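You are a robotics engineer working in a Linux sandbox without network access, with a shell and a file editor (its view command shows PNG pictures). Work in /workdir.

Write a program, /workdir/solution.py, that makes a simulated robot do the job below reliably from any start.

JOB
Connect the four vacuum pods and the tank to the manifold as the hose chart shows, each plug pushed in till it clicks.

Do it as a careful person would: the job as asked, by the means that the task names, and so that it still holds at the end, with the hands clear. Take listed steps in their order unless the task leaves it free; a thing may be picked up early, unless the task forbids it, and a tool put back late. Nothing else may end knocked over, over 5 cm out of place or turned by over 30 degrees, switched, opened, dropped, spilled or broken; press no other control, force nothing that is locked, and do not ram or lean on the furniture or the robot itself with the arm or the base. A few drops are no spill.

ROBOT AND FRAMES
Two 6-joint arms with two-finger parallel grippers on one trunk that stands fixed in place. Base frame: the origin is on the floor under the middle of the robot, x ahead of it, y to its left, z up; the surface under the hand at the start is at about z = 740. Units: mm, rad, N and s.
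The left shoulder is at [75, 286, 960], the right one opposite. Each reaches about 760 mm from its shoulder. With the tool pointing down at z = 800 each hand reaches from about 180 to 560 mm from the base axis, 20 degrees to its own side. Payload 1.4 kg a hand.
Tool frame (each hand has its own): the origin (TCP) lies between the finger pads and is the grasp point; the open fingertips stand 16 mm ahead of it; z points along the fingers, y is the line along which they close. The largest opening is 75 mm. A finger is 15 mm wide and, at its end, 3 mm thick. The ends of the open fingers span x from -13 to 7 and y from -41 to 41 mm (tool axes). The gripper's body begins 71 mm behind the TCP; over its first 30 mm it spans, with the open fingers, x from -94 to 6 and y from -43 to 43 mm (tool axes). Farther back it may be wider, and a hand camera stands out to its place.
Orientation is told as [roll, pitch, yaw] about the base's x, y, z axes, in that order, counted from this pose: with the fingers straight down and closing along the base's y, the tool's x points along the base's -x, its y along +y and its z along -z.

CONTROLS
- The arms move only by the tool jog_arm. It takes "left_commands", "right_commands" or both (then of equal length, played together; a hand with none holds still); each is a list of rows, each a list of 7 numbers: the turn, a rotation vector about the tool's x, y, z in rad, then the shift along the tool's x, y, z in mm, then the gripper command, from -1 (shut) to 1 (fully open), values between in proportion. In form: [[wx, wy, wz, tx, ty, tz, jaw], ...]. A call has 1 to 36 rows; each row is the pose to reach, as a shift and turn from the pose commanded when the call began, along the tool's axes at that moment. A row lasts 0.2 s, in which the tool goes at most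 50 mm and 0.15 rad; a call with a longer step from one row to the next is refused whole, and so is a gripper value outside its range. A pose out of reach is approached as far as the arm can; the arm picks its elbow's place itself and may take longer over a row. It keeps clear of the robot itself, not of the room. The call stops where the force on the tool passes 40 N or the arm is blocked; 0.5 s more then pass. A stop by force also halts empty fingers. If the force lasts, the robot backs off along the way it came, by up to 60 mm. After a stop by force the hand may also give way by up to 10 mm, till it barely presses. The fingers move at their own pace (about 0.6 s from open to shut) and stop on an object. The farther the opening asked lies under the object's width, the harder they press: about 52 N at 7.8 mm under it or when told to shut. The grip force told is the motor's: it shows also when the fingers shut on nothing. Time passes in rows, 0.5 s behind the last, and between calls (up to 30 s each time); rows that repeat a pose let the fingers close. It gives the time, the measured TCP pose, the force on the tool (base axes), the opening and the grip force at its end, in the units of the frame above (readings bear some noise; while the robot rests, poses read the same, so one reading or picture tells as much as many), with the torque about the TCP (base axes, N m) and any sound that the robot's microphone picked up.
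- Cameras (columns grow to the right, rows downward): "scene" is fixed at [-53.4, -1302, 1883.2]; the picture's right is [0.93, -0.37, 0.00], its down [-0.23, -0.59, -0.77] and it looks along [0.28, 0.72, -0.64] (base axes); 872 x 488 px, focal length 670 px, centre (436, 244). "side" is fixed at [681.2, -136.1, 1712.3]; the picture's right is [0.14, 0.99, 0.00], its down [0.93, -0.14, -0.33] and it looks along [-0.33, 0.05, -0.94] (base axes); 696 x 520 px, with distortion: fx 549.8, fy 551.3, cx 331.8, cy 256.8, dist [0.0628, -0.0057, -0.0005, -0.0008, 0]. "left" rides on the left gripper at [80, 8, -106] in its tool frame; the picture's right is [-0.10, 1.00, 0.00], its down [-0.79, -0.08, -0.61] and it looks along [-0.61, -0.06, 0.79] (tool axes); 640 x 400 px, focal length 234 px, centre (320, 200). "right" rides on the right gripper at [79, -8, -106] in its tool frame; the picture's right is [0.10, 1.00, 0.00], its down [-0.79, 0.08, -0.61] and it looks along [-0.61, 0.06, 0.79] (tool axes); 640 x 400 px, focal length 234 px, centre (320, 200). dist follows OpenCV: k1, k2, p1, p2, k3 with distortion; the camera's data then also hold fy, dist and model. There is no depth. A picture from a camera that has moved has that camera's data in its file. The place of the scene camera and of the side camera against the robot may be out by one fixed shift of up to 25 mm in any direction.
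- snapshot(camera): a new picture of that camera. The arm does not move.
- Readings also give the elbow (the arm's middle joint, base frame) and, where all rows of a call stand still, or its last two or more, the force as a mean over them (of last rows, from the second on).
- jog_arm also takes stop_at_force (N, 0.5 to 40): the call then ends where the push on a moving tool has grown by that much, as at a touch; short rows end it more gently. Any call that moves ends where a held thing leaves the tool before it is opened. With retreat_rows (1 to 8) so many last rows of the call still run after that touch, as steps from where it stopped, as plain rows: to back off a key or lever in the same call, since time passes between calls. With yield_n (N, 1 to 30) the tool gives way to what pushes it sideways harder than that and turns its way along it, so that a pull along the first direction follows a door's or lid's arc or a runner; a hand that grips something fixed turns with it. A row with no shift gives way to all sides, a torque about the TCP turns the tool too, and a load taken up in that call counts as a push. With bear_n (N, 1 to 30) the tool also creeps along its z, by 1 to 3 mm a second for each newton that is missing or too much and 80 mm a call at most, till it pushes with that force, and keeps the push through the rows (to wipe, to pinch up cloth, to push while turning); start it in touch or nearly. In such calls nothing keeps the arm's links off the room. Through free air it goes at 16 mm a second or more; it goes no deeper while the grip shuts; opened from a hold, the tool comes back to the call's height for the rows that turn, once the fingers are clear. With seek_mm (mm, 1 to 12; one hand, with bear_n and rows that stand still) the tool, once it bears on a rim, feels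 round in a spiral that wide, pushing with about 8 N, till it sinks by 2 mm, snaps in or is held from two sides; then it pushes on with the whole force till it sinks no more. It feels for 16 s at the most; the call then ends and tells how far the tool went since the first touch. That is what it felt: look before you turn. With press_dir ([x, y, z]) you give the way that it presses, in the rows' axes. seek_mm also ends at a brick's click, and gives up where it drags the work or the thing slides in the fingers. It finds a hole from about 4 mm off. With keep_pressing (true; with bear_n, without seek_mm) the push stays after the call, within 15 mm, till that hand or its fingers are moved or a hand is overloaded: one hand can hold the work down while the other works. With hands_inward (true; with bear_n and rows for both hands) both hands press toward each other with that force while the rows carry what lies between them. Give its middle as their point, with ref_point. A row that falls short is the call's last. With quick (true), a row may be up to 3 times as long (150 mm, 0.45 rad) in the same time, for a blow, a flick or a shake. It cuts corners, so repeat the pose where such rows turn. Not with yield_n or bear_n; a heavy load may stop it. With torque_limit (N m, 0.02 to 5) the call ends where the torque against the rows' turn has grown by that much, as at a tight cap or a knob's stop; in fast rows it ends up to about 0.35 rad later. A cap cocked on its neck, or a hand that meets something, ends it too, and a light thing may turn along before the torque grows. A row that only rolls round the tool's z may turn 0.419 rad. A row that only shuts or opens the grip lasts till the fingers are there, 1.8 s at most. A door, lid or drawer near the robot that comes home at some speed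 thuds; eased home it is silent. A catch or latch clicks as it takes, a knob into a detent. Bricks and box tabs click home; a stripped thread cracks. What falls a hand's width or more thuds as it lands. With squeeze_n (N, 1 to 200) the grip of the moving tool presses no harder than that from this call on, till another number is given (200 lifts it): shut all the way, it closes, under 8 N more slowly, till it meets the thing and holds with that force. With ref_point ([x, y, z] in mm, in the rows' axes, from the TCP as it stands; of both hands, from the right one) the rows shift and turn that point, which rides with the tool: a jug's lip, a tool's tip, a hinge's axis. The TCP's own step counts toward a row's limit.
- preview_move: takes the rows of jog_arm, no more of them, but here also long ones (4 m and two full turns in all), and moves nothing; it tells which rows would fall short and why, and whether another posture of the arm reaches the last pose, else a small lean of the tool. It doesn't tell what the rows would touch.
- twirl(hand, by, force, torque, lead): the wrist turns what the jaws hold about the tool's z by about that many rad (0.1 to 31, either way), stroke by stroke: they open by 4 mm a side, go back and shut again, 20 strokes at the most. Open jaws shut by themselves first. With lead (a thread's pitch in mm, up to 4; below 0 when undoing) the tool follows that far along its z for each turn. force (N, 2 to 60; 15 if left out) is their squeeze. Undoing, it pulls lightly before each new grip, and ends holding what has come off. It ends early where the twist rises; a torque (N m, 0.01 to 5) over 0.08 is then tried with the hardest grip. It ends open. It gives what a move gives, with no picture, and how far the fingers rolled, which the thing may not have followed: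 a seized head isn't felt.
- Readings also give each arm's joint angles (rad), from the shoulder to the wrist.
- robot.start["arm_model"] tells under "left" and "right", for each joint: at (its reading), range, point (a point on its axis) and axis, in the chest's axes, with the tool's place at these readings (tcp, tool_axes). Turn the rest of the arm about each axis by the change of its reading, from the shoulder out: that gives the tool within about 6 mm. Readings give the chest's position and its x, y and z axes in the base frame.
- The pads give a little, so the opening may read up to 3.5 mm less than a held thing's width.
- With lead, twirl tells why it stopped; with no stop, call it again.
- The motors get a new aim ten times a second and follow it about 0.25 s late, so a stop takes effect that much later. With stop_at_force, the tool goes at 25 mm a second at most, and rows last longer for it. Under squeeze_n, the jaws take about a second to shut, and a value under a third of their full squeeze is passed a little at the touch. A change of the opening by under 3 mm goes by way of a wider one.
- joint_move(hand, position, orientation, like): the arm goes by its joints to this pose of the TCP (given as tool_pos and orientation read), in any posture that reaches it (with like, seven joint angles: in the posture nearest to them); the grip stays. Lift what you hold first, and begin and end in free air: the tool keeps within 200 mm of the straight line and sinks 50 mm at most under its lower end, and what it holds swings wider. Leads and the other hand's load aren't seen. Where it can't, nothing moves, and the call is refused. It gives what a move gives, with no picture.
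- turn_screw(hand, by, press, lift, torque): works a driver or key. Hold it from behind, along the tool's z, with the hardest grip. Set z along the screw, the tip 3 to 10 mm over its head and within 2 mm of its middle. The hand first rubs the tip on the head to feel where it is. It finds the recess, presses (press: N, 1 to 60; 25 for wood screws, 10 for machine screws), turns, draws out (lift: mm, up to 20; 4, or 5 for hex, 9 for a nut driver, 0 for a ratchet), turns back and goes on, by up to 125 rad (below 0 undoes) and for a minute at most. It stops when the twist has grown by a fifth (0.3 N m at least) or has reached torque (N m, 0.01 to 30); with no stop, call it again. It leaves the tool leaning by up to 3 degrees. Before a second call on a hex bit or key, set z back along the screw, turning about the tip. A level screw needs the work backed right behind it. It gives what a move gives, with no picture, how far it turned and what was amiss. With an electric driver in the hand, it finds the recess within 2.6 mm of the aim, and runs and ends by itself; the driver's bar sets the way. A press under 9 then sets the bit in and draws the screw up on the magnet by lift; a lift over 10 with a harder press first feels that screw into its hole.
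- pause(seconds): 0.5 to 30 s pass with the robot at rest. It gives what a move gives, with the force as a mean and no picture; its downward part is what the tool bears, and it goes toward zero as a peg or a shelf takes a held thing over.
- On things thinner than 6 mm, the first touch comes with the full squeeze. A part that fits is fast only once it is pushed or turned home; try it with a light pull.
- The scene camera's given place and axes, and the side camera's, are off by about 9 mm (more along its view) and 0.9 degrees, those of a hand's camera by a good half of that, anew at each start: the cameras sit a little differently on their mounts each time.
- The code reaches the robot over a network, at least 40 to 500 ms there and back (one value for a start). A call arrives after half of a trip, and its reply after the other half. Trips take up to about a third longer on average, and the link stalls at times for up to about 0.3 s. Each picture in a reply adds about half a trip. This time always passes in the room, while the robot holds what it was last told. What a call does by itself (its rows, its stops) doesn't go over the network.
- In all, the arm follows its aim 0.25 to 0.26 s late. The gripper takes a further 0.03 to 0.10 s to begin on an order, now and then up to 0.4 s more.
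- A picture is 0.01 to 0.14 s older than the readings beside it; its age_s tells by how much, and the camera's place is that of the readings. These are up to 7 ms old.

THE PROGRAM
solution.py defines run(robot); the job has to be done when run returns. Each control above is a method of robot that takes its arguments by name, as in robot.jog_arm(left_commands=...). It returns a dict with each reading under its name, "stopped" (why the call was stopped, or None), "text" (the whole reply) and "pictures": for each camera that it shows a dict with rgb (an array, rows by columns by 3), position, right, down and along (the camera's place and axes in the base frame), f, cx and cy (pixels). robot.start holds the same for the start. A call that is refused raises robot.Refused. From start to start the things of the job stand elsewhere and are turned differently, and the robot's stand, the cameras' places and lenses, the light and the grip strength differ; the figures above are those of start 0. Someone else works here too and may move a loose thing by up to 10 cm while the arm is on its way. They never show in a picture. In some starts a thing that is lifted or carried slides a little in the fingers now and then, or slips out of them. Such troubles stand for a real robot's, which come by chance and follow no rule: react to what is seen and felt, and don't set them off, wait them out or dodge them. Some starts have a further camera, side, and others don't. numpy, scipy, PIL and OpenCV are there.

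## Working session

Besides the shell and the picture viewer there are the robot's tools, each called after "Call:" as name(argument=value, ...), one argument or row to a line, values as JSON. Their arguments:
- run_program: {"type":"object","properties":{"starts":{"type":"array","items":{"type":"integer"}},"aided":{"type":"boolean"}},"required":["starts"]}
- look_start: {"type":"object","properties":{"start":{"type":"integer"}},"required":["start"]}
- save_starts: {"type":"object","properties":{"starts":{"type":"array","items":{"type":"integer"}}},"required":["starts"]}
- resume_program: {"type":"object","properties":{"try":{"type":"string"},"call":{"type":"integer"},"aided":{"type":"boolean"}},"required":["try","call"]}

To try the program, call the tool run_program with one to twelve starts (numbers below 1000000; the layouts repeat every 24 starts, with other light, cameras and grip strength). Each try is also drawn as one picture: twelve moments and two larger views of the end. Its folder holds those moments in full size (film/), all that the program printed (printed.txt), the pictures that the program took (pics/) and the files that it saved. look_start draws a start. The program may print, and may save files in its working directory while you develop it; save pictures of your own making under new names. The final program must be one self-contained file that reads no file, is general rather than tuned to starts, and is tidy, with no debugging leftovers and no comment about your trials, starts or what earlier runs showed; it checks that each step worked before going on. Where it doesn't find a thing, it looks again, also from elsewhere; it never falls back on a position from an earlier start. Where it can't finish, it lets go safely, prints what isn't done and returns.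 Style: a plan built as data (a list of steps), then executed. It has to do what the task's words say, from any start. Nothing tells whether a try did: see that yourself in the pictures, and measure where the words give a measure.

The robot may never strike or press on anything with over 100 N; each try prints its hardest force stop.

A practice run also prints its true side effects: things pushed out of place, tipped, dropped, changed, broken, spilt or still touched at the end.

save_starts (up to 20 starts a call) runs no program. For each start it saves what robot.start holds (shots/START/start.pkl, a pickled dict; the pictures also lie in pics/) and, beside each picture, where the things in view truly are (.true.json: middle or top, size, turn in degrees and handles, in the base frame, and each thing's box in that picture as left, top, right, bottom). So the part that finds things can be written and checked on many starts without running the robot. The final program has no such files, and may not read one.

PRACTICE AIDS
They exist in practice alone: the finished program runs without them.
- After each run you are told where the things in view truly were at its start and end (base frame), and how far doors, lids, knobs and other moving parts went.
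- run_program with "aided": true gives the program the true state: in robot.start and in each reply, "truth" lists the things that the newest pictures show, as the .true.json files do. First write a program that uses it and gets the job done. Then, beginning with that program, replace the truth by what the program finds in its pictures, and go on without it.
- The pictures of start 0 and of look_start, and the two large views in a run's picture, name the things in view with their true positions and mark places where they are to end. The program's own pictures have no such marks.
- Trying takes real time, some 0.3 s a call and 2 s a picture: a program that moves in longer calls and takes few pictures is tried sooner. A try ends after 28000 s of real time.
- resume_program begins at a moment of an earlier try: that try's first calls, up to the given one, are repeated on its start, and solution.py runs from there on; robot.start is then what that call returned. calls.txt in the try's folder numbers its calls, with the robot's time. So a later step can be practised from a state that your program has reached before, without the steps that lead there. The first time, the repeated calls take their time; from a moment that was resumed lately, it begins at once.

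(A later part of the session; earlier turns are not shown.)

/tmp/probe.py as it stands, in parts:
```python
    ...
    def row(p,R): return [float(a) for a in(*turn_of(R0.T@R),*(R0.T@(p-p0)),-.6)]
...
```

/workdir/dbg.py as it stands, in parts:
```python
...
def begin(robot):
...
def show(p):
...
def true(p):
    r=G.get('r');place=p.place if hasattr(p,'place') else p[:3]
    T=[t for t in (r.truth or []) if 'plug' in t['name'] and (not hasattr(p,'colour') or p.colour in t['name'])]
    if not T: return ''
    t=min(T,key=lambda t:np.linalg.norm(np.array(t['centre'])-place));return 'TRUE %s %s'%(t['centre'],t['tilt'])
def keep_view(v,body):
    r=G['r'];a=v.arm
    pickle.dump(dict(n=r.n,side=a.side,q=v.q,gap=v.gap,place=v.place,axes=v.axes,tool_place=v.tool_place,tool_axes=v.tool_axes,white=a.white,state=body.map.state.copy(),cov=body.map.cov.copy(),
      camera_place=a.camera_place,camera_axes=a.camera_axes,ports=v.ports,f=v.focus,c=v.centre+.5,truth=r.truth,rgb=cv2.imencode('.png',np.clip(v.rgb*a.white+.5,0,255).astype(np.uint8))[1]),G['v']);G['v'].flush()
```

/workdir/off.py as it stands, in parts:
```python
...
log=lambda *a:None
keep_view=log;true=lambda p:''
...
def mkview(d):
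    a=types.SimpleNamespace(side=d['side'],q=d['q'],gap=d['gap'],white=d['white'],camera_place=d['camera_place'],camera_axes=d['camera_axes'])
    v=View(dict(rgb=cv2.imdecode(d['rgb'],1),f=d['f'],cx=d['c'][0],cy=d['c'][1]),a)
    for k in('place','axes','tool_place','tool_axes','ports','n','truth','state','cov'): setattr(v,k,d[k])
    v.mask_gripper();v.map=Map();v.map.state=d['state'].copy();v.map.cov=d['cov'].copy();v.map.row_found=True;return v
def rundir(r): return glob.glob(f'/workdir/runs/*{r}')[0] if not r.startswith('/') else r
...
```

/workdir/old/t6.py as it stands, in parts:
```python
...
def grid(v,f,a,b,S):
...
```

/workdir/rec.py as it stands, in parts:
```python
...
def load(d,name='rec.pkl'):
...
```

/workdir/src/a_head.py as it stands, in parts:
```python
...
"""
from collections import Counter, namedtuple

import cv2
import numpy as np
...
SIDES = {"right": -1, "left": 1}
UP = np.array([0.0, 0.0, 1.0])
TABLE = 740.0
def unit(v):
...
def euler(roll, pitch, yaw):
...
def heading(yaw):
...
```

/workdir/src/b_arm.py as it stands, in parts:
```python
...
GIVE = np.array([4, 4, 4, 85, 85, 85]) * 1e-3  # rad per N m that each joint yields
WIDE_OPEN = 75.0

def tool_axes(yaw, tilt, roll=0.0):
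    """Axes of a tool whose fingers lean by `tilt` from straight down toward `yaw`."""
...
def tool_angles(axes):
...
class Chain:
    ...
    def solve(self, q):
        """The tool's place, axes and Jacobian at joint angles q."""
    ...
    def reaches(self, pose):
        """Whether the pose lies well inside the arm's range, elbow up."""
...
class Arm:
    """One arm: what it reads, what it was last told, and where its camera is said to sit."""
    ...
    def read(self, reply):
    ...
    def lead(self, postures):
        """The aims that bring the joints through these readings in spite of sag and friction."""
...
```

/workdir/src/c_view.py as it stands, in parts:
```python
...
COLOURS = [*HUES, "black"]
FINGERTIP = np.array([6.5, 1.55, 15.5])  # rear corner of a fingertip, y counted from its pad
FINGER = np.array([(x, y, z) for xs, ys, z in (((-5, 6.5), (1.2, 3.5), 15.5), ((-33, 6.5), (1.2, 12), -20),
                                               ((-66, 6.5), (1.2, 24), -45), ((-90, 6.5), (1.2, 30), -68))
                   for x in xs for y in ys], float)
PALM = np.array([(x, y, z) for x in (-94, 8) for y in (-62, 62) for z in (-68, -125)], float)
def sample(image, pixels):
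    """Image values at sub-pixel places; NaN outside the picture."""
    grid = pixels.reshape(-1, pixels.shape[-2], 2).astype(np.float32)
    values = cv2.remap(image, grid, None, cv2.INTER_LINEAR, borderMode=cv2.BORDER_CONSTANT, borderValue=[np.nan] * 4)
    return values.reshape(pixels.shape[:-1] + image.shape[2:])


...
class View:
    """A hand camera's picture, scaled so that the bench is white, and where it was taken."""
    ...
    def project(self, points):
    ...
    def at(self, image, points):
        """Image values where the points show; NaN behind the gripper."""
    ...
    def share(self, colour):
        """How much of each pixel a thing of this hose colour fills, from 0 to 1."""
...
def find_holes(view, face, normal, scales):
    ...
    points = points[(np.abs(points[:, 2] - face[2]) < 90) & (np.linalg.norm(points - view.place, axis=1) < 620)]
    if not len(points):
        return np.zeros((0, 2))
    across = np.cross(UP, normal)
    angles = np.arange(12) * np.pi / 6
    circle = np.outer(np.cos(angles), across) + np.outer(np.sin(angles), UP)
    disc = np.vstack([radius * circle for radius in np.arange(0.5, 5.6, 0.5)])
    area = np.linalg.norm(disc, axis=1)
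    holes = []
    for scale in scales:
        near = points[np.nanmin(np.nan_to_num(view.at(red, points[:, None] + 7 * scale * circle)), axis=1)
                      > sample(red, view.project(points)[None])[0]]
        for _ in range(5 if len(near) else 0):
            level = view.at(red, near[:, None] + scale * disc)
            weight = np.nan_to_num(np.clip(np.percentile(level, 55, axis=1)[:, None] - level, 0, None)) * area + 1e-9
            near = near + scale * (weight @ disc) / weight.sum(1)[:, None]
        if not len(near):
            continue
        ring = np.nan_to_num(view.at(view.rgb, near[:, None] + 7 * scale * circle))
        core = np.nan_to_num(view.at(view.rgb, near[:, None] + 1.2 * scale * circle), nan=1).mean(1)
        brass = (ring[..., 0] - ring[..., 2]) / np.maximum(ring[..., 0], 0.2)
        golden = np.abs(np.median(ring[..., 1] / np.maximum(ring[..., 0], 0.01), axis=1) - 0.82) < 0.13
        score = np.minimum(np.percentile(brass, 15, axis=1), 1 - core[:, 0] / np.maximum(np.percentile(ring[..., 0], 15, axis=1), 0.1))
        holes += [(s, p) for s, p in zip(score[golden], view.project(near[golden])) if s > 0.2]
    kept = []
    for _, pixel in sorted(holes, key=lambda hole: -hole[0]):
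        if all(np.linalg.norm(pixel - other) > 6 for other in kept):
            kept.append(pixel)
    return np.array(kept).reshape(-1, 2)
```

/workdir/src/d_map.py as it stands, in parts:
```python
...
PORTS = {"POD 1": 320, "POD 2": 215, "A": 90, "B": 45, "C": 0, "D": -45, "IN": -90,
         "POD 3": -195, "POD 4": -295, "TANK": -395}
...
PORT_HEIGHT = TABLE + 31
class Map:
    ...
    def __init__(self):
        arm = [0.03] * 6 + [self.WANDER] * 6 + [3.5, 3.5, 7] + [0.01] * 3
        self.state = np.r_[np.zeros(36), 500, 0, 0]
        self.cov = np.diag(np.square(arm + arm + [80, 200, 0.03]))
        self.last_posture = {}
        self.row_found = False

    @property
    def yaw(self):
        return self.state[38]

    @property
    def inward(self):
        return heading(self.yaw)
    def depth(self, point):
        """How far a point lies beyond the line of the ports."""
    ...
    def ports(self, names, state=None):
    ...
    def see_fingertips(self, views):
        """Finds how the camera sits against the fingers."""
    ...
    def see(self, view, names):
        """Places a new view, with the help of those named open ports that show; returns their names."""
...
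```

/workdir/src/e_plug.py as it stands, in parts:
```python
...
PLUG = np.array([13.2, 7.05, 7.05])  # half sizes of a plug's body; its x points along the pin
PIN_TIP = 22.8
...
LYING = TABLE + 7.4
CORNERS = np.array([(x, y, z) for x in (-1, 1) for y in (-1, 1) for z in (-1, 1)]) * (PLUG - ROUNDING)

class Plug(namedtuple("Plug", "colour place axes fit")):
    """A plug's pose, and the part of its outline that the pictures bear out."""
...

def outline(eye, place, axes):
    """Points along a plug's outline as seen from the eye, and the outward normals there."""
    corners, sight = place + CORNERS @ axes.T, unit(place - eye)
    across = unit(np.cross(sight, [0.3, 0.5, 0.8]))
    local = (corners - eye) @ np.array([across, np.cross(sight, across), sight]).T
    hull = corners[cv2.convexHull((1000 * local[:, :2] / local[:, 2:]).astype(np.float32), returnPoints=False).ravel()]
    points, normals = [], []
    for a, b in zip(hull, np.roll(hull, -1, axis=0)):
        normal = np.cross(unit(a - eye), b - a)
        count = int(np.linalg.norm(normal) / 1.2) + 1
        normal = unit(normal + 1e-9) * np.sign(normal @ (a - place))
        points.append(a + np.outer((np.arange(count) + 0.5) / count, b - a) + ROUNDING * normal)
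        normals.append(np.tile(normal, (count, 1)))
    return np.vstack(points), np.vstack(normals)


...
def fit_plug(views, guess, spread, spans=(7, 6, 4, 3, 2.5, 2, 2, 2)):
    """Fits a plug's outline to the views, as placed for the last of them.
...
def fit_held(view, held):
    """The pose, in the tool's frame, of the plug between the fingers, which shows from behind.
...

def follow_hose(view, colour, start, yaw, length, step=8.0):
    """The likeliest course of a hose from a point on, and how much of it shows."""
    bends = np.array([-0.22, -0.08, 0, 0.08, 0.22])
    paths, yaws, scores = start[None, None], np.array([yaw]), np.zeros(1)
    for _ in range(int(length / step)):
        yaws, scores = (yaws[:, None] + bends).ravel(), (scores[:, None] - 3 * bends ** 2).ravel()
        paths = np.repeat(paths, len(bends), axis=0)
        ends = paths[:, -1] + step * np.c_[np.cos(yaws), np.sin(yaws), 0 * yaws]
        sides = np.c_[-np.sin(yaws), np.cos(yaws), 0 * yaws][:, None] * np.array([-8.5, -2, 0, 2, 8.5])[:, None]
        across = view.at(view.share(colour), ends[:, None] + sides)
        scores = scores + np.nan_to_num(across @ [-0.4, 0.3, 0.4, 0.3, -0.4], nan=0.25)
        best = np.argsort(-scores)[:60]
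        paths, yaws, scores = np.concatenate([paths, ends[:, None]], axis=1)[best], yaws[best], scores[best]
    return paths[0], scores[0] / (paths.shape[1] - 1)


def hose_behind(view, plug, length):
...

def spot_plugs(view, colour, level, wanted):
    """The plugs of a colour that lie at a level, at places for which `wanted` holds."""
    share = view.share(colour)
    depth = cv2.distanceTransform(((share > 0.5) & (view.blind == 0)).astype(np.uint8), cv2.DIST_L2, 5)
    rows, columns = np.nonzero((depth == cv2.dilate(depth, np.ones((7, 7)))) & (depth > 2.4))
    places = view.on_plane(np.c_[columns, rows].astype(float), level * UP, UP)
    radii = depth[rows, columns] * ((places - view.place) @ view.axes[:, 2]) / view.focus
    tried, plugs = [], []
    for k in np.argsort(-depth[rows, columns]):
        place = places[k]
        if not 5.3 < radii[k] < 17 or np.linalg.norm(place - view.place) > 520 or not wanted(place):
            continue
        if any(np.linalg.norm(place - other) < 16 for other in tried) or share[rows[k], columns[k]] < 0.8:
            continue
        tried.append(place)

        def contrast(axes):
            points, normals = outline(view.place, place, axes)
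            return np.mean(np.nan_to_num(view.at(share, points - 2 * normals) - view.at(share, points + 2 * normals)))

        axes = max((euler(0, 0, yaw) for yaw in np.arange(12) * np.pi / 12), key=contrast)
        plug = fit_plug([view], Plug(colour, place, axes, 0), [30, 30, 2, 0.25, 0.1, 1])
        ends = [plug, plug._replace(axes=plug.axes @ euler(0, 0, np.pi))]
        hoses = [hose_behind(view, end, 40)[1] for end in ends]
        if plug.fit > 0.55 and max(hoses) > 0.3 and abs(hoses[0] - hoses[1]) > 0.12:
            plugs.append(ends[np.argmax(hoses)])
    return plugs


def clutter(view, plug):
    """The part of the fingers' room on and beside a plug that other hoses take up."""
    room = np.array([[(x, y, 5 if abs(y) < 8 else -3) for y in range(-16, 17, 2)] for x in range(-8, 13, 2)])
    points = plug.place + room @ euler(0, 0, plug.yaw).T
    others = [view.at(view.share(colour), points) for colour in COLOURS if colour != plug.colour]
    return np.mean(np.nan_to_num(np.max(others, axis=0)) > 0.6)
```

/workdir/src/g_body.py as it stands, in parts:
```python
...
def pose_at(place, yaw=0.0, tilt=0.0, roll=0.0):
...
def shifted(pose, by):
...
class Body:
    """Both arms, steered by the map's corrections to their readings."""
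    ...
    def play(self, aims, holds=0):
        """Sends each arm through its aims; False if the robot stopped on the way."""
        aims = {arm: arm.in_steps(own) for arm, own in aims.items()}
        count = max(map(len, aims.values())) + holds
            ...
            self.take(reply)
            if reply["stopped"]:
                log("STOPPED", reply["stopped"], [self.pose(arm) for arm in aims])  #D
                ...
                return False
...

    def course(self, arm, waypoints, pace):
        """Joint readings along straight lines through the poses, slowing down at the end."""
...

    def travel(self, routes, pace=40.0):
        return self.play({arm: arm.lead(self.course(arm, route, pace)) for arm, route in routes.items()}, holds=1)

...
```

```bash
cd /workdir
python - <<'E'
p='src/c_view.py';s=open(p).read()
old=s[s.index("    holes = []\n    for scale in scales:"):s.index("    kept = []")]
new='''
    def around(image, middles, radius):
        """Values on a ring; those across it stand in for any that a finger hides."""
        values = view.at(image, middles[:, None] + radius * circle)
        return np.nan_to_num(np.where(np.isnan(values), np.roll(values, 6, axis=1), values))

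    holes = []
    for scale in scales:
        near = points[around(red, points, 7 * scale).min(1) > sample(red, view.project(points)[None])[0]]
        for _ in range(5):
            if len(near):
                level = view.at(red, near[:, None] + scale * disc)
                weight = np.clip(np.percentile(level, 55, axis=1)[:, None] - level, 0, None) * area + 1e-9
                near = (near + scale * (weight @ disc) / weight.sum(1)[:, None])[np.isfinite(weight).all(1)]
        if not len(near):
            continue
        ring, core = around(view.rgb, near, 7 * scale), around(view.rgb[..., 0], near, 1.2 * scale).mean(1)
        brass = (ring[..., 0] - ring[..., 2]) / np.maximum(ring[..., 0], 0.2)
        golden = np.abs(np.median(ring[..., 1] / np.maximum(ring[..., 0], 0.01), axis=1) - 0.82) < 0.13
        score = np.minimum(np.percentile(brass, 15, axis=1), 1 - core / np.maximum(np.percentile(ring[..., 0], 15, axis=1), 0.1))
        holes += [(s, p) for s, p in zip(score[golden], view.project(near[golden])) if s > 0.2]
'''
s=s.replace(old,new)
s=s.replace("values = cv2.remap(image, grid,","values = cv2.remap(np.ascontiguousarray(image), grid,")
open(p,'w').write(s)

p='src/e_plug.py';s=open(p).read()
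old=s[s.index("def follow_hose("):s.index("def spot_plugs(")]
new='''def hose_shows(views, colour, points, yaws):
    """How well a hose through each point, running at its yaw, fits the views: 1 at best."""
    sides = np.stack([-np.sin(yaws), np.cos(yaws), 0 * yaws], -1)[..., None, :] * np.array([-8.5, -2, 0, 2, 8.5])[:, None]
    fits = [view.at(view.share(colour), points[..., None, :] + sides) @ [-0.4, 0.3, 0.4, 0.3, -0.4] for view in views]
    return np.nan_to_num(np.fmax.reduce(fits), nan=0.25)


def follow_hose(views, plug, length, step=8.0):
    """The likeliest course of a plug's hose as rows of x, y, z, yaw and how well it shows."""
    bends = np.array([-0.22, -0.08, 0, 0.08, 0.22])
    start = plug.place - (PLUG[0] + 7) * plug.axes[:, 0]
    paths, scores = np.r_[start[:2], HOSE_LEVEL, plug.yaw + np.pi, 0][None, None], np.zeros(1)
    for _ in range(int(length / step)):
        yaws, scores = (paths[:, -1, 3:4] + bends).ravel(), (scores[:, None] - 3 * bends ** 2).ravel()
        paths = np.repeat(paths, len(bends), axis=0)
        ends = paths[:, -1, :3] + step * np.c_[np.cos(yaws), np.sin(yaws), 0 * yaws]
        shows = hose_shows(views, plug.colour, ends, yaws)
        order = np.argsort(-scores - shows)
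        best = order[np.sort(np.unique(np.c_[ends[order] // 3, yaws[order] // 0.2], axis=0, return_index=True)[1])[:150]]
        paths, scores = np.concatenate([paths, np.c_[ends, yaws, shows][:, None]], axis=1)[best], (scores + shows)[best]
    return paths[0, 1:]


def find_hose(view, piece):
    """The piece of hose that lies nearest to where one was expected, or None."""
    aside, yaws = (grid.ravel() for grid in np.meshgrid(np.arange(-40.0, 41), piece.yaw + np.linspace(-0.5, 0.5, 11)))
    middles = np.r_[piece.place[:2], HOSE_LEVEL] + np.outer(aside, piece.axes[:, 1])
    points = middles[:, None] + np.c_[np.cos(yaws), np.sin(yaws), 0 * yaws][:, None] * np.linspace(-16, 16, 7)[:, None]
    shows = hose_shows([view], piece.colour, points, np.repeat(yaws[:, None], 7, axis=1)).mean(1)
    best = np.argmax(shows - 0.005 * np.abs(aside))
    return Piece(piece.colour, middles[best], euler(0, 0, yaws[best]), shows[best]) if shows[best] > 0.4 else None


'''
s=s.replace(old,new)
s=s.replace("hoses = [hose_behind(view, end, 40)[1] for end in ends]","hoses = [follow_hose([view], end, 40)[:, 4].mean() for end in ends]")
s=s.replace("CORNERS = ","HOSE_LEVEL = TABLE + 5\nHOSE_LENGTH = 480.0\nCORNERS = ")
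s=s.replace('''def outline(''','''class Piece(Plug):
    """A short piece of a hose; its x points along the hose toward the end in question."""


def outline(''')
old=s[s.index("def clutter("):]
new='''def clutter(views, plug):
    """The part of the fingers' room on and beside a plug that other hoses take up."""
    room = np.array([[(x, y, 12 if abs(y) < 8 else 4) for y in range(-18, 19, 2)] for x in range(-14, 9, 2)])
    points = np.r_[plug.place[:2], TABLE] + room @ euler(0, 0, plug.yaw).T
    others = [np.fmin.reduce([view.at(view.share(colour), points) for view in views]) for colour in COLOURS if colour != plug.colour]
    return np.mean(np.nan_to_num(np.max(others, axis=0)) > 0.6)
'''
s=s.replace(old,new)
open(p,'w').write(s)

p='src/g_body.py';s=open(p).read()
old=s[s.index('            if reply["stopped"]:'):s.index("    def course(")]
new='''            if reply["stopped"] or "out of reach" in reply["text"]:
                log("STOPPED", reply["stopped"] or [(k, v) for k, v in reply.items() if "out of reach" in k], [self.pose(arm) for arm in aims])  #D
                for arm in aims:
                    if reply["stopped"] or f"{arm.side} hand out of reach" in reply["text"]:
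                        arm.aim, arm.slack = arm.q, np.zeros(6)
                return False
        return True

'''
s=s.replace(old,new)
old=s[s.index("    def travel("):]
new='''    def travel(self, routes, pace=40.0, holds=2):
        """Takes each arm through its poses; True if all have got to the last one."""
        for arm in routes:
            if np.abs(arm.aim - arm.q).max() > 0.04: log("resync", arm.side, 1000 * (arm.aim - arm.q))  #D
            arm.aim = arm.q + np.clip(arm.aim - arm.q, -SAG, SAG)
        moved = self.play({arm: arm.lead(self.course(arm, route, pace)) for arm, route in routes.items()}, holds)
        if max(np.linalg.norm(self.miss(arm, route[-1])) for arm, route in routes.items()) > 12: log("MISS", [(arm.side, route[-1], self.miss(arm, route[-1])) for arm, route in routes.items()])  #D
        return moved and all(np.linalg.norm(self.miss(arm, route[-1])) < 25 for arm, route in routes.items())

    def go(self, arm, *waypoints, pace=25.0, holds=1):
        return self.travel({arm: waypoints}, pace, holds)

    def settle(self, arm, pose, within, holds=1):
        """Goes to a pose close by, and corrects till the hand is that near to it in y and z."""
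        for _ in range(3):
            if not self.go(arm, pose, holds=holds):
                return False
            if np.abs(self.miss(arm, pose)[1:]).max() < within:
                break
        return True

    def miss(self, arm, pose):
        return (self.pose(arm) - pose)[:3]

    def grip(self, arm, opening):
        arm.opening = opening
        self.play({arm: [arm.aim]})
        return arm.gap

    def snapshot(self, arm):
        return View(self.robot.snapshot(camera=arm.side)["pictures"][arm.side], arm)

    def look(self, arm, ports=()):
        view = self.snapshot(arm)
        view.ports = self.map.see(view, list(ports))
        keep_view(view, self)  #D
        return view
'''
s=s.replace(old,new)
open(p,'w').write(s)
p='src/b_arm.py';s=open(p).read()
s=s.replace("WIDE_OPEN = 75.0","SAG = 0.05  # no free joint rests farther than this from its aim\nWIDE_OPEN = 75.0")
open(p,'w').write(s)
E
cat > src/h_grasp.py <<'E'
# ---------------------------------------------------------------- ways to take a plug

AHEAD = 3.0  # a held plug's middle lies this far before the TCP
LEAN = np.radians(35)
TANK_LEAN = np.radians(42)  # keeps the fingers' roots off the tank
FIXTURES = [(PORTS[name], half_width, height) for name, half_width, height in (
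    ("POD 1", 36, 60), ("POD 2", 36, 60), ("C", 114, 60), ("POD 3", 36, 60), ("POD 4", 36, 60), ("TANK", 38, 145))]
CHEST = (160, 470, 850)  # the hand is kept out of this corner of the robot
CAMERA_BOX = np.array([(x, y, z) for x in (-30, 0, 30) for y in (-22, 22) for z in (0, -21, -42)], float)
HOVER = 80 * UP


def holding(place, axes, tilt):
    """The pose of a hand that holds a plug lying so, with the fingertips just clear of the bench."""
    above = FINGERTIP[0] * np.sin(tilt) + FINGERTIP[2] * np.cos(tilt) - PLUG[2] + 1
    return pose_at(place + axes @ [-AHEAD, 0, above], *tool_angles(axes @ tool_axes(0, tilt)))


def hand_points(arm, pose, opening):
    levels = (FINGER + [0, opening / 2, 0]).reshape(-1, 4, 3)
    finger = np.vstack([np.linspace(a, b, 5).reshape(-1, 3) for a, b in zip(levels, levels[1:])])
    points = np.vstack([finger, finger * [1, -1, 1], PALM, arm.camera_place + CAMERA_BOX @ arm.camera_axes.T])
    return pose[:3] + points @ tool_axes(*pose[3:]).T


def clearance(row, points):
    """How far the points keep from the robot, the fixtures, the plugs in them and what stands behind."""
    local = (points - row.port("C")) @ euler(0, 0, row.yaw) + (PORT_HEIGHT - TABLE) * UP
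    boxes = [((40, y, height / 2), (40, half_width, height / 2)) for y, half_width, height in FIXTURES]
    boxes += [((-25, PORTS[name], PORT_HEIGHT - TABLE), (25, 8, 8)) for name in row.filled]
    boxes += [((330, 0, 140), (200, 900, 140))]
    middles, halves = np.array(boxes).transpose(1, 0, 2)
    return min((np.abs(local[:, None] - middles) - halves).max(2).min(), (np.abs(points) - CHEST).max(1).min())


class Grasp(namedtuple("Grasp", "arm tilt skew roll backward")):
    """How an arm takes a plug. Where skew or roll differ from zero, the fingers turn the plug."""

    @property
    def opening(self):
        return 28 + 20 * abs(self.skew)

    @property
    def cost(self):
        return 5 * abs(self.skew) + 8 * abs(self.roll)

    def pose(self, plug):
        pose = holding(plug.place, euler(self.roll, 0, plug.yaw + self.skew + np.pi * self.backward), self.tilt)
        return shifted(pose, 8 * abs(self.roll) * UP)

    def suits(self, row, plug, margin):
        pose = self.pose(plug)
        return (clearance(row, hand_points(self.arm, pose, self.opening)) > margin
                and self.arm.chain.reaches(pose) and self.arm.chain.reaches(shifted(pose, HOVER)))


def lean_for(port):
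    return TANK_LEAN if port == "TANK" else LEAN


def plugging_grasps(arms, row, port):
    """The grasps with which a plug can go into the port, the plainest and nearest first."""
    place, axes = row.port(port), euler(0, 0, row.yaw)
    poses = [holding(place + axes @ offset, axes, lean_for(port)) for offset in ([-80, 0, 40], [-65, 0, 0], [5, 0, 0])]
    able = [arm for arm in arms if all(arm.chain.reaches(pose) for pose in poses)]
    grasps = [Grasp(arm, lean_for(port), skew, roll, False)
              for arm in able for skew in (0, 0.2, -0.2, 0.42, -0.42) for roll in (0, 0.3, -0.3)]
    return sorted(grasps, key=lambda grasp: (grasp.cost, -SIDES[grasp.arm.side] * place[1]))


def moving_grasps(arms, near):
    """The grasps with which a plug or a piece of hose can be laid elsewhere."""
    return [Grasp(arm, tilt, 0, roll, backward) for roll in (0, 0.3, -0.3) for tilt in (0.15, 0.5) for backward in (False, True)
            for arm in sorted(arms, key=lambda arm: -SIDES[arm.side] * near[1])]


def find_grasp(row, grasps, plug, margin=4.0):
    return next((grasp for grasp in grasps if grasp.suits(row, plug, margin)), None)
E
cat > src/i_bench.py <<'E'
# ---------------------------------------------------------------- what lies on the bench

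Step = namedtuple("Step", "colour port other_port")
# What to do next for a step: take the thing in one of the grasps, and plug it in or lay it at `spot`.
Move = namedtuple("Move", "cost step thing grasps spot")

BEND_RADIUS = 180.0  # of a hose that runs from one port to another


def outward(step):
    """Whether the step's port is the left (1) or the right (-1) one of its hose."""
    return np.sign(PORTS[step.port] - PORTS[step.other_port])


def seated_plug(row, colour, port):
    return Plug(colour, row.port(port) - (PLUG[0] + 1.5) * row.inward, euler(0, 0, row.yaw), 1)


def loose_plugs(row, view, colour, near=None):
    """The plugs of a colour that the view shows lying on the bench."""
    seats = np.reshape([seated_plug(row, colour, port).place for port in row.filled], (-1, 3))

    def wanted(place):
        in_port = (np.linalg.norm(np.cross(seats - view.place, unit(place - view.place)), axis=1) < 14).any()
        return place[0] > 150 and row.depth(place) < 60 and not in_port and (near is None or np.linalg.norm(place - near) < 60)

    return spot_plugs(view, colour, LYING, wanted)


class Bench:
    """The loose plugs that some views show, and the moves that they allow."""

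    def __init__(self, row, grasps, arms):
        self.row, self.grasps, self.arms = row, grasps, arms
        self.views, self.plugs = [], {colour: [] for colour in COLOURS}

    def add(self, view, colours):
        self.views.append(view)
        for colour in colours:
            found = sorted(self.plugs[colour] + loose_plugs(self.row, view, colour), key=lambda plug: -plug.fit)
            self.plugs[colour] = [plug for k, plug in enumerate(found)
                                  if all(np.linalg.norm(plug.place - other.place) > 50 for other in found[:k])]

    def ends(self, step):
        """The plug that belongs in the step's port and the hose's other plug; None for one not seen."""
        plugs = self.plugs[step.colour][:2]
        if step.other_port in self.row.filled:
            return (plugs + [None])[0], seated_plug(self.row, step.colour, step.other_port)
        if len(plugs) == 1:
            return (plugs[0], None) if outward(step) * np.sin(plugs[0].yaw) > 0 else (None, plugs[0])
        return sorted(plugs, key=lambda plug: -outward(step) * plug.place[1]) or (None, None)

    def slack_cost(self, step, place):
        """A plug brought near to a loose other end pushes the hose about, perhaps off the bench."""
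        other = self.ends(step)[1]
        if step.other_port in self.row.filled:
            return 0.0
        return max(0, 440 - np.linalg.norm(other.place - place)) / 30 if other else 3.0

    def plugging(self, step):
        """The move that takes the step's plug straight to its port, if there is one."""
        plug = self.ends(step)[0]
        grasp = plug and find_grasp(self.row, self.grasps[step.port], plug)
        if not grasp:
            return None
        cost = grasp.cost + 40 * clutter(self.views, plug) + self.slack_cost(step, self.row.port(step.port))
        return Move(cost, step, plug, [other for other in self.grasps[step.port] if other.arm is grasp.arm], None)

    def holds(self, step):
        """The plug and pieces of its hose, each with its distance from the plug along the hose."""
        plug, other = self.ends(step)
        if plug:
            path = follow_hose(self.views, plug, 200)
            ways, yaws = 28 + 8.0 * np.arange(len(path)), path[:, 3] + np.pi
        elif other:
            path = follow_hose(self.views, other, HOSE_LENGTH)
            path = path[:np.cumsum(path[:, 4] - 0.3).argmax() + 1]
            ways, yaws = HOSE_LENGTH + 12 - 8.0 * np.arange(len(path)), path[:, 3]
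        else:
            return []
        pieces = [(ways[k], Piece(step.colour, path[k, :3], euler(0, 0, yaws[k]), 1)) for k in range(2, len(path) - 2, 2)
                  if path[k - 2:k + 3, 4].mean() > 0.45 and ways[k] < 380]
        return ([(0, plug)] if plug else []) + pieces

    def spots(self, step):
        """Clear places from which the step's plug can be taken to its port, the best first."""
        side, (_, other) = outward(step), self.ends(step)
        anchored, port = step.other_port in self.row.filled, self.row.port(step.port)
        spots = []
        for back, aside, yaw in product((85, 115, 150, 190), range(-120, 151, 30), (0.5, 0.9)):
            place = np.r_[(port + euler(0, 0, self.row.yaw) @ [-back, side * aside, 0])[:2], LYING]
            if anchored and np.linalg.norm(place - other.place) > 400:
                continue
            sprung = [Plug(step.colour, place, euler(0, 0, side * (yaw + spring)), 1) for spring in (0, 0.55)]
            cost = 25 * clutter(self.views, sprung[1]) + abs(aside) / 100 + abs(back - 130) / 100 + self.slack_cost(step, place) / 2
            spots.append((cost, sprung))
        plain = [grasp for grasp in self.grasps[step.port] if grasp.cost < 1.5]
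        usable = (sprung[0] for _, sprung in sorted(spots, key=lambda spot: spot[0])
                  if all(find_grasp(self.row, plain, plug, margin=15) for plug in sprung))
        return list(islice(usable, 4))

    def moving(self, step):
        """The move that lays the step's plug at a better place, if there is one."""
        holds = sorted(((way / 60 + 40 * clutter(self.views, thing), way, thing) for way, thing in self.holds(step)),
                       key=lambda hold: hold[0])
        spots = self.spots(step) if holds else []
        for (cost, way, thing), spot in product(holds, spots):
            bend = outward(step) * way / BEND_RADIUS
            chord = 2 * BEND_RADIUS * np.sin(abs(bend) / 2) * heading(spot.yaw + bend / 2)
            laid = spot._replace(place=spot.place - chord + 3 * UP, axes=euler(0, 0, spot.yaw + bend))
            for grasp in moving_grasps(self.arms, thing.place):
                if grasp.suits(self.row, thing, 6) and grasp._replace(roll=0).suits(self.row, laid, 6):
                    grasps = [grasp._replace(roll=roll) for roll in (0, 0.3, -0.3)]
                    return Move(4 + cost + self.slack_cost(step, spot.place), step, thing, grasps, laid)
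        return None
E
git mv 2>/dev/null; mv src/i_job.py src/j_job.py
cat > src/j_job.py <<'E'
# ---------------------------------------------------------------- the job

# Places to look from, as x, y outward, z and tilt in degrees; both hands go there mirrored.
SURVEY = [(310, 380, 920, 0), (320, 380, 900, 35), (320, 170, 900, 35), (300, 270, 930, 20), (340, 200, 880, 30)]
VANTAGES = [(300, 200, 1000, 0), (370, 370, 960, 0), (270, 360, 980, -10), (390, 150, 950, 0)]
PARKED = (270, 400, 1020, 0)
CARRYING = TABLE + 100
NUDGES = [(0, 0), (0, 0), (0, 2), (0, -2), (2.2, 0), (-2.2, 0)]  # sideways and up
MOST_MOVES = 32


class Unfinished(Exception):
    """The job can't be taken any further."""


def mirrored(arm, x, y, z, tilt):
    return pose_at([x, y * SIDES[arm.side], z], tilt=np.radians(tilt))


def holds_plug(arm):
    return 11.5 < arm.gap < 16.5


class Job:
    def __init__(self, robot):
        self.body = Body(robot)
        self.map, self.arms = self.body.map, self.body.arms
        self.start = robot.start
        self.grasps = {}
        self.tries = Counter()  # moves made for each step
        self.awkward = set()  # steps whose plug could not be taken where it lies

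    def spread(self, *where):
        """Takes both hands, wide open, to mirrored places."""
        for arm in self.arms:
            arm.opening = WIDE_OPEN
        self.body.travel({arm: [mirrored(arm, *where)] for arm in self.arms})

    # ------------------------------------------------------------ making the plan

    def survey(self):
        """Finds each camera's place against its fingers and the row of ports."""
        views = {arm: [View(self.start["pictures"][arm.side], arm)] for arm in self.arms}
        unsure, waiting, sightings = set(self.arms), [], Counter()
        for count, where in enumerate(SURVEY, 1):
            self.spread(*where)
            for arm in self.arms:
                views[arm].append(self.body.snapshot(arm))
                waiting.insert(0, views[arm][-1])
            if count < 3:
                continue
            unsure = {arm for arm in unsure if not self.map.see_fingertips(views[arm])}
            while waiting and not unsure:
                view = waiting.pop(0)
                sightings[view.arm] += len(self.map.see(view, self.map.open_ports))
                keep_view(view, self.body)  #D
            log("survey", self.map.state[36:], list(sightings.values()))  #D
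            if all(sightings[arm] >= 8 for arm in self.arms):
                return
        raise Unfinished("the ports were not found")

    def read_chart(self):
        """The colour of hose for each port."""
        readings = Counter()
        x, y, _ = self.map.port("C")
        for back, aside, z, tilt in ((110, 150, 1010, 57), (60, 130, 990, 62), (130, 220, 1030, 55), (40, 170, 1000, 60)):
            places = {arm: [max(x - back, 350), SIDES[arm.side] * max(aside + SIDES[arm.side] * y, 110), z] for arm in self.arms}
            self.body.travel({arm: [pose_at(place, tilt=np.radians(tilt))] for arm, place in places.items()})
            for arm in self.arms:
                readings += read_chart(self.body.look(arm))
            log("chart", [(''.join(c[0] if c != 'black' else 'k' for c in r), n) for r, n in readings.most_common(3)])  #D
            for reading, count in readings.most_common(1):
                if count >= 5 and count >= 0.7 * sum(readings.values()):
                    return dict(zip(PORTS, reading))
        raise Unfinished("the hose chart could not be read")

    def make_plan(self):
        self.survey()
        self.grasps = {port: plugging_grasps(self.arms, self.map, port) for port in PORTS}
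        colours = self.read_chart()
        return [Step(colours[port], port, other) for port in PORTS for other in PORTS
                if other != port and colours[other] == colours[port]]

    # ------------------------------------------------------------ choosing what comes next

    def choose(self, steps):
        """Looks over the bench for the move that promises best; a hose begun is finished first."""
        def handicap(step):
            return 2 * self.tries[step] - 8 * (step.other_port in self.map.filled)

        bench, moves = Bench(self.map, self.grasps, self.arms), []
        for count, where in enumerate(VANTAGES, 1):
            self.spread(*where)
            for arm in self.arms:
                bench.add(self.body.look(arm), {step.colour for step in steps})
            log("seen", "; ".join(f"{c} " + " ".join("(%.0f %.0f %.0f %.2f)" % (*p.place[:2], np.degrees(p.yaw), p.fit) for p in ps) for c, ps in bench.plugs.items() if ps))  #D
            foremost = [step for step in steps if handicap(step) == min(map(handicap, steps))]
            if count < 3 and not any(all(bench.ends(step)) for step in foremost):
                continue
            moves = [move for move in map(bench.plugging, set(steps) - self.awkward) if move]
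            for step in sorted(steps, key=handicap):
                if all(move.cost + handicap(move.step) > 4 + handicap(step) for move in moves):
                    moves += filter(None, [bench.moving(step)])
            log("moves", [(m.step.port, round(m.cost + handicap(m.step), 1), "lay" if m.spot else "") for m in moves])  #D
            if moves:
                return min(moves, key=lambda move: move.cost + handicap(move.step))
            self.awkward.clear()
        raise Unfinished("no plug that is left could be found and reached")

    # ------------------------------------------------------------ taking and carrying

    def hover(self, arm, pose):
        """Brings the hand down to a pose from above, while the other one gets out of the way."""
        route = [shifted(pose, 40 * UP), pose]
        routes = {other: route if other is arm else [mirrored(other, *PARKED)] for other in self.arms}
        return self.body.travel(routes) or self.body.go(arm, pose, holds=2)

    def pick(self, thing, grasps):
        """Shuts the hand on a plug or a piece of hose; gives the grasp and the thing as last seen."""
        body, arm = self.body, grasps[0].arm
        arm.opening = 50
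        if not self.hover(arm, shifted(find_grasp(self.map, grasps, thing).pose(thing), HOVER)):
            return None, None
        high, expected, is_plug = body.look(arm), thing.place, not isinstance(thing, Piece)
        if is_plug:
            thing = min(loose_plugs(self.map, high, thing.colour, expected), default=None,
                        key=lambda plug: np.linalg.norm(plug.place - expected))
        else:
            thing = find_hose(high, thing)
        grasp = thing and find_grasp(self.map, grasps, thing, margin=0)
        log("high", show(thing), grasp and grasp[1:])  #D
        if not grasp:
            return None, None
        arm.opening = grasp.opening
        if not body.go(arm, shifted(grasp.pose(thing), 60 * UP), shifted(grasp.pose(thing), 28 * UP), holds=2):
            return None, None
        low = body.look(arm)
        thing = fit_plug([high, low], thing, [10, 10, 5, 0.3, 0.2, 0.2]) if is_plug else find_hose(low, thing)
        log("low", show(thing), thing and clutter([low], thing), thing and true(thing))  #D
        if not thing or thing.fit < 0.4:
            return None, None
        pose = grasp.pose(thing)
        if not (body.go(arm, shifted(pose, 9 * UP)) and body.go(arm, pose)):
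            return None, None
        log("down", body.miss(arm, pose))  #D
        body.grip(arm, 0)
        log("gap", arm.gap)  #D
        return (grasp, thing) if (holds_plug(arm) if is_plug else 2 < arm.gap < 9) else (None, None)

    def carry(self, arm, *goal):
        """Lifts what the hand holds, and takes it to the goal clear of the robot and the fixtures."""
        lifted = self.body.pose(arm)
        lifted[2] = max(CARRYING, lifted[2] + 20)
        clear = shifted(lifted, -max(self.map.depth(lifted[:3]) + 80, 0) * self.map.inward)
        clear[0] = max(clear[0], 320)
        return self.body.go(arm, lifted, clear, *goal, pace=30, holds=2)

    def let_go(self, arm):
        """Opens the hand and lifts it away."""
        if arm.opening < 28:
            self.body.grip(arm, 28)
        pose = self.body.pose(arm)
        back = 20 * self.map.inward * (self.map.depth(pose[:3]) > -80)
        self.body.go(arm, shifted(pose, 30 * UP), shifted(pose, max(CARRYING + 40 - pose[2], 40) * UP - back), holds=0)

    def put_down(self, arm):
        pose = self.body.pose(arm)
        clear = shifted(pose, -max(self.map.depth(pose[:3]) + 85, 0) * self.map.inward)
        self.body.go(arm, clear, shifted(clear, (TABLE + 26 - clear[2]) * UP))

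    def lay(self, grasp, spot):
        pose = grasp._replace(roll=0).pose(spot)
        if not self.carry(grasp.arm, shifted(pose, 60 * UP), pose):
            self.put_down(grasp.arm)

    # ------------------------------------------------------------ plugging in

    def in_hand(self, arm, plug):
        """The plug's pose in the tool's frame, now that the fingers have turned and centred it."""
        pose = self.body.pose(arm)
        axes = tool_axes(*pose[3:])
        along = unit((plug.axes[:, 0] @ axes) * [1, 0, 1])
        return plug._replace(place=((plug.place - pose[:3]) @ axes) * [1, 0, 1], axes=np.c_[along, [0, 1, 0], np.cross(along, [0, 1, 0])])

    def facing(self, held, port, gap, aside=0.0, above=0.0):
        """The pose that brings the pin's tip so far before the port."""
        tilt = np.arctan2(held.axes[2, 0], -held.axes[0, 0])
        tilt = np.clip(tilt, lean_for(port) - (0 if port == "TANK" else 0.14), lean_for(port) + 0.12)
        tip = self.map.port(port) + euler(0, 0, self.map.yaw) @ [-gap, aside, above]
        return pose_at(tip - tool_axes(self.map.yaw, tilt) @ (held.place + PIN_TIP * held.axes[:, 0]), self.map.yaw, tilt)

    def push(self, arm, touching):
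        """Presses the plug home from where its pin has entered; True at the click."""
        body, inward = self.body, self.map.inward
        base, jacobian = arm.aim, arm.chain.solve(arm.q)[2]
        per_newton = GIVE * (inward @ jacobian[:3]) / 1000
        body.heard = ""
        for force in (4, 10, 16, 20, 23, 26, 29, 32):
            moved = body.play({arm: [base + force * per_newton]})
            log("push", force, body.miss(arm, touching), body.heard, true(body.pose(arm)))  #D
            if "snap" in body.heard or not moved:
                break
        clicked = "snap" in body.heard
        if clicked:
            base = base + np.linalg.solve(jacobian, np.r_[4 * inward, 0, 0, 0])
        if moved:
            body.play({arm: [base + rest * force * per_newton for rest in (0.7, 0.4, 0.15, 0)]})
        return clicked

    def insert(self, arm, held, port):
        """Carries the held plug to the port, lines it up and pushes it in; True once it has clicked."""
        body = self.body
        beside = 36 * np.sign(body.pose(arm)[1] - self.map.port(port)[1])
        if not self.carry(arm, self.facing(held, port, 56, beside, 35)) or not holds_plug(arm):
            return False
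        view = body.look(arm, self.map.open_ports)
        log("aside", view.ports, self.map.port(port), show(held), "->", show(fit_held(view, held)))  #D
        through_slit = 0.5 * (view.place - view.tool_place) @ view.tool_axes[:, 1]
        for aside, above in NUDGES:
            if not (body.settle(arm, self.facing(held, port, 42, through_slit, -2), 2, holds=2) and holds_plug(arm)):
                return False
            view = body.look(arm, self.map.open_ports)
            held = fit_held(view, held)
            log("slit", port in view.ports, len(view.ports), self.map.port(port), show(held), true(body.pose(arm)))  #D
            if held.fit < 0.05:
                return False
            for gap, within in ((18, 5), (5, 1), (-4, 5)):
                pose = self.facing(held, port, gap, aside, above)
                body.settle(arm, pose, within)
                log("near", gap, body.miss(arm, pose), true(pose))  #D
            if self.push(arm, self.facing(held, port, 0, aside, above)):
                return True
            body.go(arm, shifted(pose, -25 * self.map.inward))
        return False

    # ------------------------------------------------------------ working through the plan

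    def make(self, move):
        step, arm = move.step, move.grasps[0].arm
        log("MOVE", step.colour, step.port, arm.side, type(move.thing).__name__, show(move.thing), "TO " + show(move.spot) if move.spot else "")  #D
        self.tries[step] += 1
        self.awkward.discard(step)
        grasp, thing = self.pick(move.thing, move.grasps)
        if grasp and move.spot:
            self.lay(grasp, move.spot)
        elif grasp and self.insert(arm, self.in_hand(arm, thing), step.port):
            self.map.filled.add(step.port)
        elif grasp:
            self.put_down(arm)
        elif not move.spot and self.tries[step] > 1:
            self.awkward.add(step)
        self.let_go(arm)
        log("RESULT", step.port, bool(grasp), step.port in self.map.filled)  #D

    def execute(self, plan):
        for _ in range(MOST_MOVES):
            pending = [step for step in plan if step.port not in self.map.filled]
            if not pending:
                return
            self.make(self.choose(pending))
        raise Unfinished("too many attempts failed")


def run(robot):
    robot = begin(robot)  #D
    job = Job(robot)
    try:
        job.execute(job.make_plan())
    except Unfinished as reason:
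        print(f"Not done: {reason}; still open: {', '.join(job.map.open_ports)}")
    job.spread(*PARKED)
    [job.body.look(arm) for arm in job.arms]  #D
    log("END", job.map.open_ports, sum(job.tries.values()))  #D
E
python - <<'E'
p='src/d_map.py';s=open(p).read()
s=s.replace("""        self.row_found = False

""","""        self.row_found = False
        self.filled = set()

    @property
    def open_ports(self):
        return [name for name in PORTS if name not in self.filled]

""",1)
open(p,'w').write(s)
p='src/a_head.py';s=open(p).read()
s=s.replace("from collections import Counter, namedtuple\n","from collections import Counter, namedtuple\nfrom itertools import islice, product\n")
open(p,'w').write(s)
p='dbg.py';s=open(p).read()
s=s.replace("""    t=min(T,key=lambda t:np.linalg.norm(np.array(t['centre'])-place));return 'TRUE %s %s'%(t['centre'],t['tilt'])""","""    t=min(T,key=lambda t:np.linalg.norm(np.array(t['centre'])-place));c=np.array(t['centre'])
    if not hasattr(p,'colour') and 'row' in G:
        d=c-[*G['row'],771];d[1]-=min((320,215,90,45,0,-45,-90,-195,-295,-395),key=lambda y:abs(y-d[1]));d[0]+=22
        return 'REL %d %d %d t%s'%(*d,t['tilt'])
    return 'TRUE %d %d %d t%s'%(*c,t['tilt'])""")
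s=s.replace("""    r=G['r'];a=v.arm
""","""    r=G['r'];a=v.arm;x,y=body.map.state[36:38]
    G['row']=(min((420,470,520),key=lambda k:abs(k-x)),min((-75,-25,25,75),key=lambda k:abs(k-y+x*body.map.yaw)))
""").replace("truth=r.truth,rgb","truth=r.truth,filled=set(body.map.filled),rgb")
open(p,'w').write(s)
p='off.py';s=open(p).read()
s=s.replace("v.map.row_found=True;","v.map.row_found=True;v.map.filled=d.get('filled',set());")
open(p,'w').write(s)
E
python build.py
cat > t9.py <<'E'
from off import *
import pickle
st=pickle.load(open('shots/0/start.pkl','rb'));arms=[Arm(st,s) for s in SIDES]
CH={'red':('A','POD 3'),'yellow':('POD 1','B'),'green':('C','POD 4'),'blue':('POD 2','D'),'black':('IN','TANK')}
plan=[Step(c,a,b) for c,(p,q) in CH.items() for a,b in((p,q),(q,p))]
for r,ns,filled in (('015_start0',(15,16),()),('015_start0',(425,426),('POD 1',)),('015_start6',(14,15),()),('015_start6',(170,171),('B',))):
    V=views(r);vs=[mkview(V[n]) for n in ns];m=vs[-1].map;m.filled=set(filled);t=time.time()
    G={p:plugging_grasps(arms,m,p) for p in PORTS};b=Bench(m,G,arms)
    for v in vs: b.add(v,COLOURS)
    print(r,ns,'%.1fs'%(time.time()-t),{p:''.join(sorted({g.arm.side[0] for g in G[p]})) for p in G})
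    for s in plan:
        if s.port in filled: continue
        t=time.time();a=b.plugging(s);t1=time.time();c=b.moving(s);e=b.ends(s)[0]
        print(' ',s.colour,s.port,e and (e.place[:2].round(),round(np.degrees(e.yaw))),a and (round(a.cost,1),a.grasps[0].arm.side),'|',c and (round(c.cost,1),type(c.thing).__name__,c.thing.place[:2].round(),c.grasps[0].arm.side,c.grasps[0][1::3],c.spot.place[:2].round(),round(np.degrees(c.spot.yaw))),'%.1f %.1f'%(t1-t,time.time()-t1))
E
python t9.py 2>&1 | sed 's/array//g; s/np.float64//g; s/\.00//g'
```

```text
1284 lines
015_start0 (15, 16) 0.9s {'POD 1': 'l', 'POD 2': 'l', 'A': 'lr', 'B': 'lr', 'C': 'lr', 'D': 'r', 'IN': 'r', 'POD 3': 'r', 'POD 4': 'r', 'TANK': 'r'}
  red A (([318,  63]), 115) (0.0, 'right') | (4.0, 'Plug', ([318,  63]), 'right', (0.15, False), ([424,  20]), 29) 0.0 0.2
  red POD 3 (([ 390, -450]), -87) (2.0, 'right') | (4.5, 'Plug', ([ 390, -450]), 'right', (0.15, False), ([ 398, -355]), -29) 0.0 0.2
  yellow POD 1 (([230, 187]), 95) None | (4.7, 'Piece', ([235, 143]), 'right', (0.5, False), ([368, 212]), 66) 0.0 0.8
  yellow B (([ 276, -333]), -86) (3.0, 'right') | (5.8, 'Plug', ([ 276, -333]), 'right', (0.15, False), ([ 426, -145]), -29) 0.0 0.2
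  green C None None | None 0.0 0.0
  green POD 4 None None | None 0.0 0.0
  blue POD 2 (([355, 231]), 100) (5.1, 'left') | (7.0, 'Plug', ([355, 231]), 'right', (0.5, False), ([392, 145]), 29) 0.0 0.5
  blue D None None | (4.8, 'Piece', ([ 461, -230]), 'right', (0.15, True), ([ 326, -180]), -43) 0.0 0.3
  black IN (([457, 262]), 74) None | (10.8, 'Plug', ([457, 262]), 'left', (0.15, False), ([394, -10]), 29) 0.1 0.2
  black TANK (([ 321, -236]), -89) (2.1, 'right') | (4.0, 'Plug', ([ 321, -236]), 'right', (0.15, False), ([ 365, -466]), -29) 0.0 0.2
015_start0 (425, 426) 1.0s {'POD 1': 'l', 'POD 2': 'l', 'A': 'lr', 'B': 'lr', 'C': 'lr', 'D': 'r', 'IN': 'r', 'POD 3': 'r', 'POD 4': 'r', 'TANK': 'r'}
  red A (([401, 114]), 50) (3.5, 'left') | (4.9, 'Plug', ([401, 114]), 'left', (0.15, False), ([393, 109]), 52) 0.0 0.2
  red POD 3 (([ 425, -303]), -28) (2.4, 'right') | (4.7, 'Piece', ([ 386, -282]), 'right', (0.15, False), ([ 362, -300]), -43) 0.0 0.2
  yellow B (([411, -82]), -35) (0.0, 'right') | (4.0, 'Plug', ([411, -82]), 'right', (0.15, False), ([394, -26]), -29) 0.0 0.2
  green C None None | None 0.0 0.0
  green POD 4 None None | None 0.0 0.0
  blue POD 2 (([399, 211]), 53) (4.2, 'left') | (8.2, 'Plug', ([399, 211]), 'left', (0.15, False), ([422, 144]), 29) 0.0 0.3
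  blue D None None | (4.7, 'Piece', ([ 459, -226]), 'right', (0.5, False), ([ 361, -210]), -43) 0.0 0.3
  black IN (([376, 280]), 91) None | (13.8, 'Piece', ([378, 204]), 'right', (0.5, False), ([ 338, -210]), 53) 0.2 1.3
  black TANK (([ 202, -151]), -90) None | None 0.0 0.7
015_start6 (14, 15) 0.9s {'POD 1': 'l', 'POD 2': 'l', 'A': 'lr', 'B': 'lr', 'C': 'lr', 'D': 'lr', 'IN': 'r', 'POD 3': 'r', 'POD 4': 'r', 'TANK': 'r'}
  red A (([355, 135]), 90) (1.6, 'right') | (5.4, 'Piece', ([355,  90]), 'right', (0.15, False), ([366,  39]), 43) 0.0 0.2
  red POD 3 (([ 351, -394]), -91) (1.6, 'right') | (4.0, 'Plug', ([ 351, -394]), 'right', (0.15, False), ([ 400, -310]), -29) 0.0 0.2
  yellow POD 1 (([251, 252]), 90) (3.4, 'left') | (4.0, 'Plug', ([251, 252]), 'left', (0.15, False), ([433, 295]), 29) 0.1 0.2
  yellow B (([ 250, -274]), -91) (2.9, 'left') | (4.6, 'Plug', ([ 250, -274]), 'right', (0.15, False), ([ 431, -130]), -29) 0.0 0.2
  green C (([486, 247]), 88) (8.6, 'left') | (8.0, 'Piece', ([481, 187]), 'left', (0.15, False), ([355, -62]), 48) 0.0 0.2
  green POD 4 None None | (4.7, 'Piece', ([ 469, -227]), 'right', (0.15, False), ([ 365, -295]), -43) 0.0 0.3
  blue POD 2 None None | None 0.0 0.0
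  blue D None None | None 0.0 0.0
  black IN (([384, 309]), 85) None | (10.3, 'Plug', ([384, 309]), 'left', (0.15, False), ([402,  35]), 29) 0.2 0.2
  black TANK (([ 393, -217]), -85) (1.0, 'right') | (4.0, 'Plug', ([ 393, -217]), 'right', (0.15, False), ([ 400, -420]), -29) 0.0 0.2
015_start6 (170, 171) 0.8s {'POD 1': 'l', 'POD 2': 'l', 'A': 'lr', 'B': 'lr', 'C': 'lr', 'D': 'lr', 'IN': 'r', 'POD 3': 'r', 'POD 4': 'r', 'TANK': 'r'}
  red A (([357, 133]), 89) (1.6, 'right') | (5.4, 'Piece', ([356,  89]), 'right', (0.15, False), ([397,  39]), 43) 0.0 0.2
  red POD 3 (([ 352, -396]), -91) (1.7, 'right') | (4.0, 'Plug', ([ 352, -396]), 'right', (0.15, False), ([ 400, -311]), -29) 0.0 0.2
  yellow POD 1 None None | (9.3, 'Piece', ([301,  37]), 'left', (0.15, True), ([381,  22]), 129) 0.0 1.7
  green C None None | None 0.0 0.0
  green POD 4 None None | None 0.0 0.0
  blue POD 2 (([489, 330]), 71) (5.4, 'left') | (7.0, 'Plug', ([489, 330]), 'left', (0.15, False), ([403, 189]), 29) 0.0 0.3
  blue D None None | (8.1, 'Piece', ([394,  46]), 'right', (0.15, True), ([235, 115]), -99) 0.0 0.4
  black IN (([389, 307]), 86) None | (9.9, 'Plug', ([389, 307]), 'left', (0.15, False), ([327,  35]), 29) 0.2 0.2
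  black TANK (([ 394, -218]), -84) (1.0, 'right') | (4.0, 'Plug', ([ 394, -218]), 'right', (0.15, False), ([ 400, -421]), -29) 0.0 0.2
```

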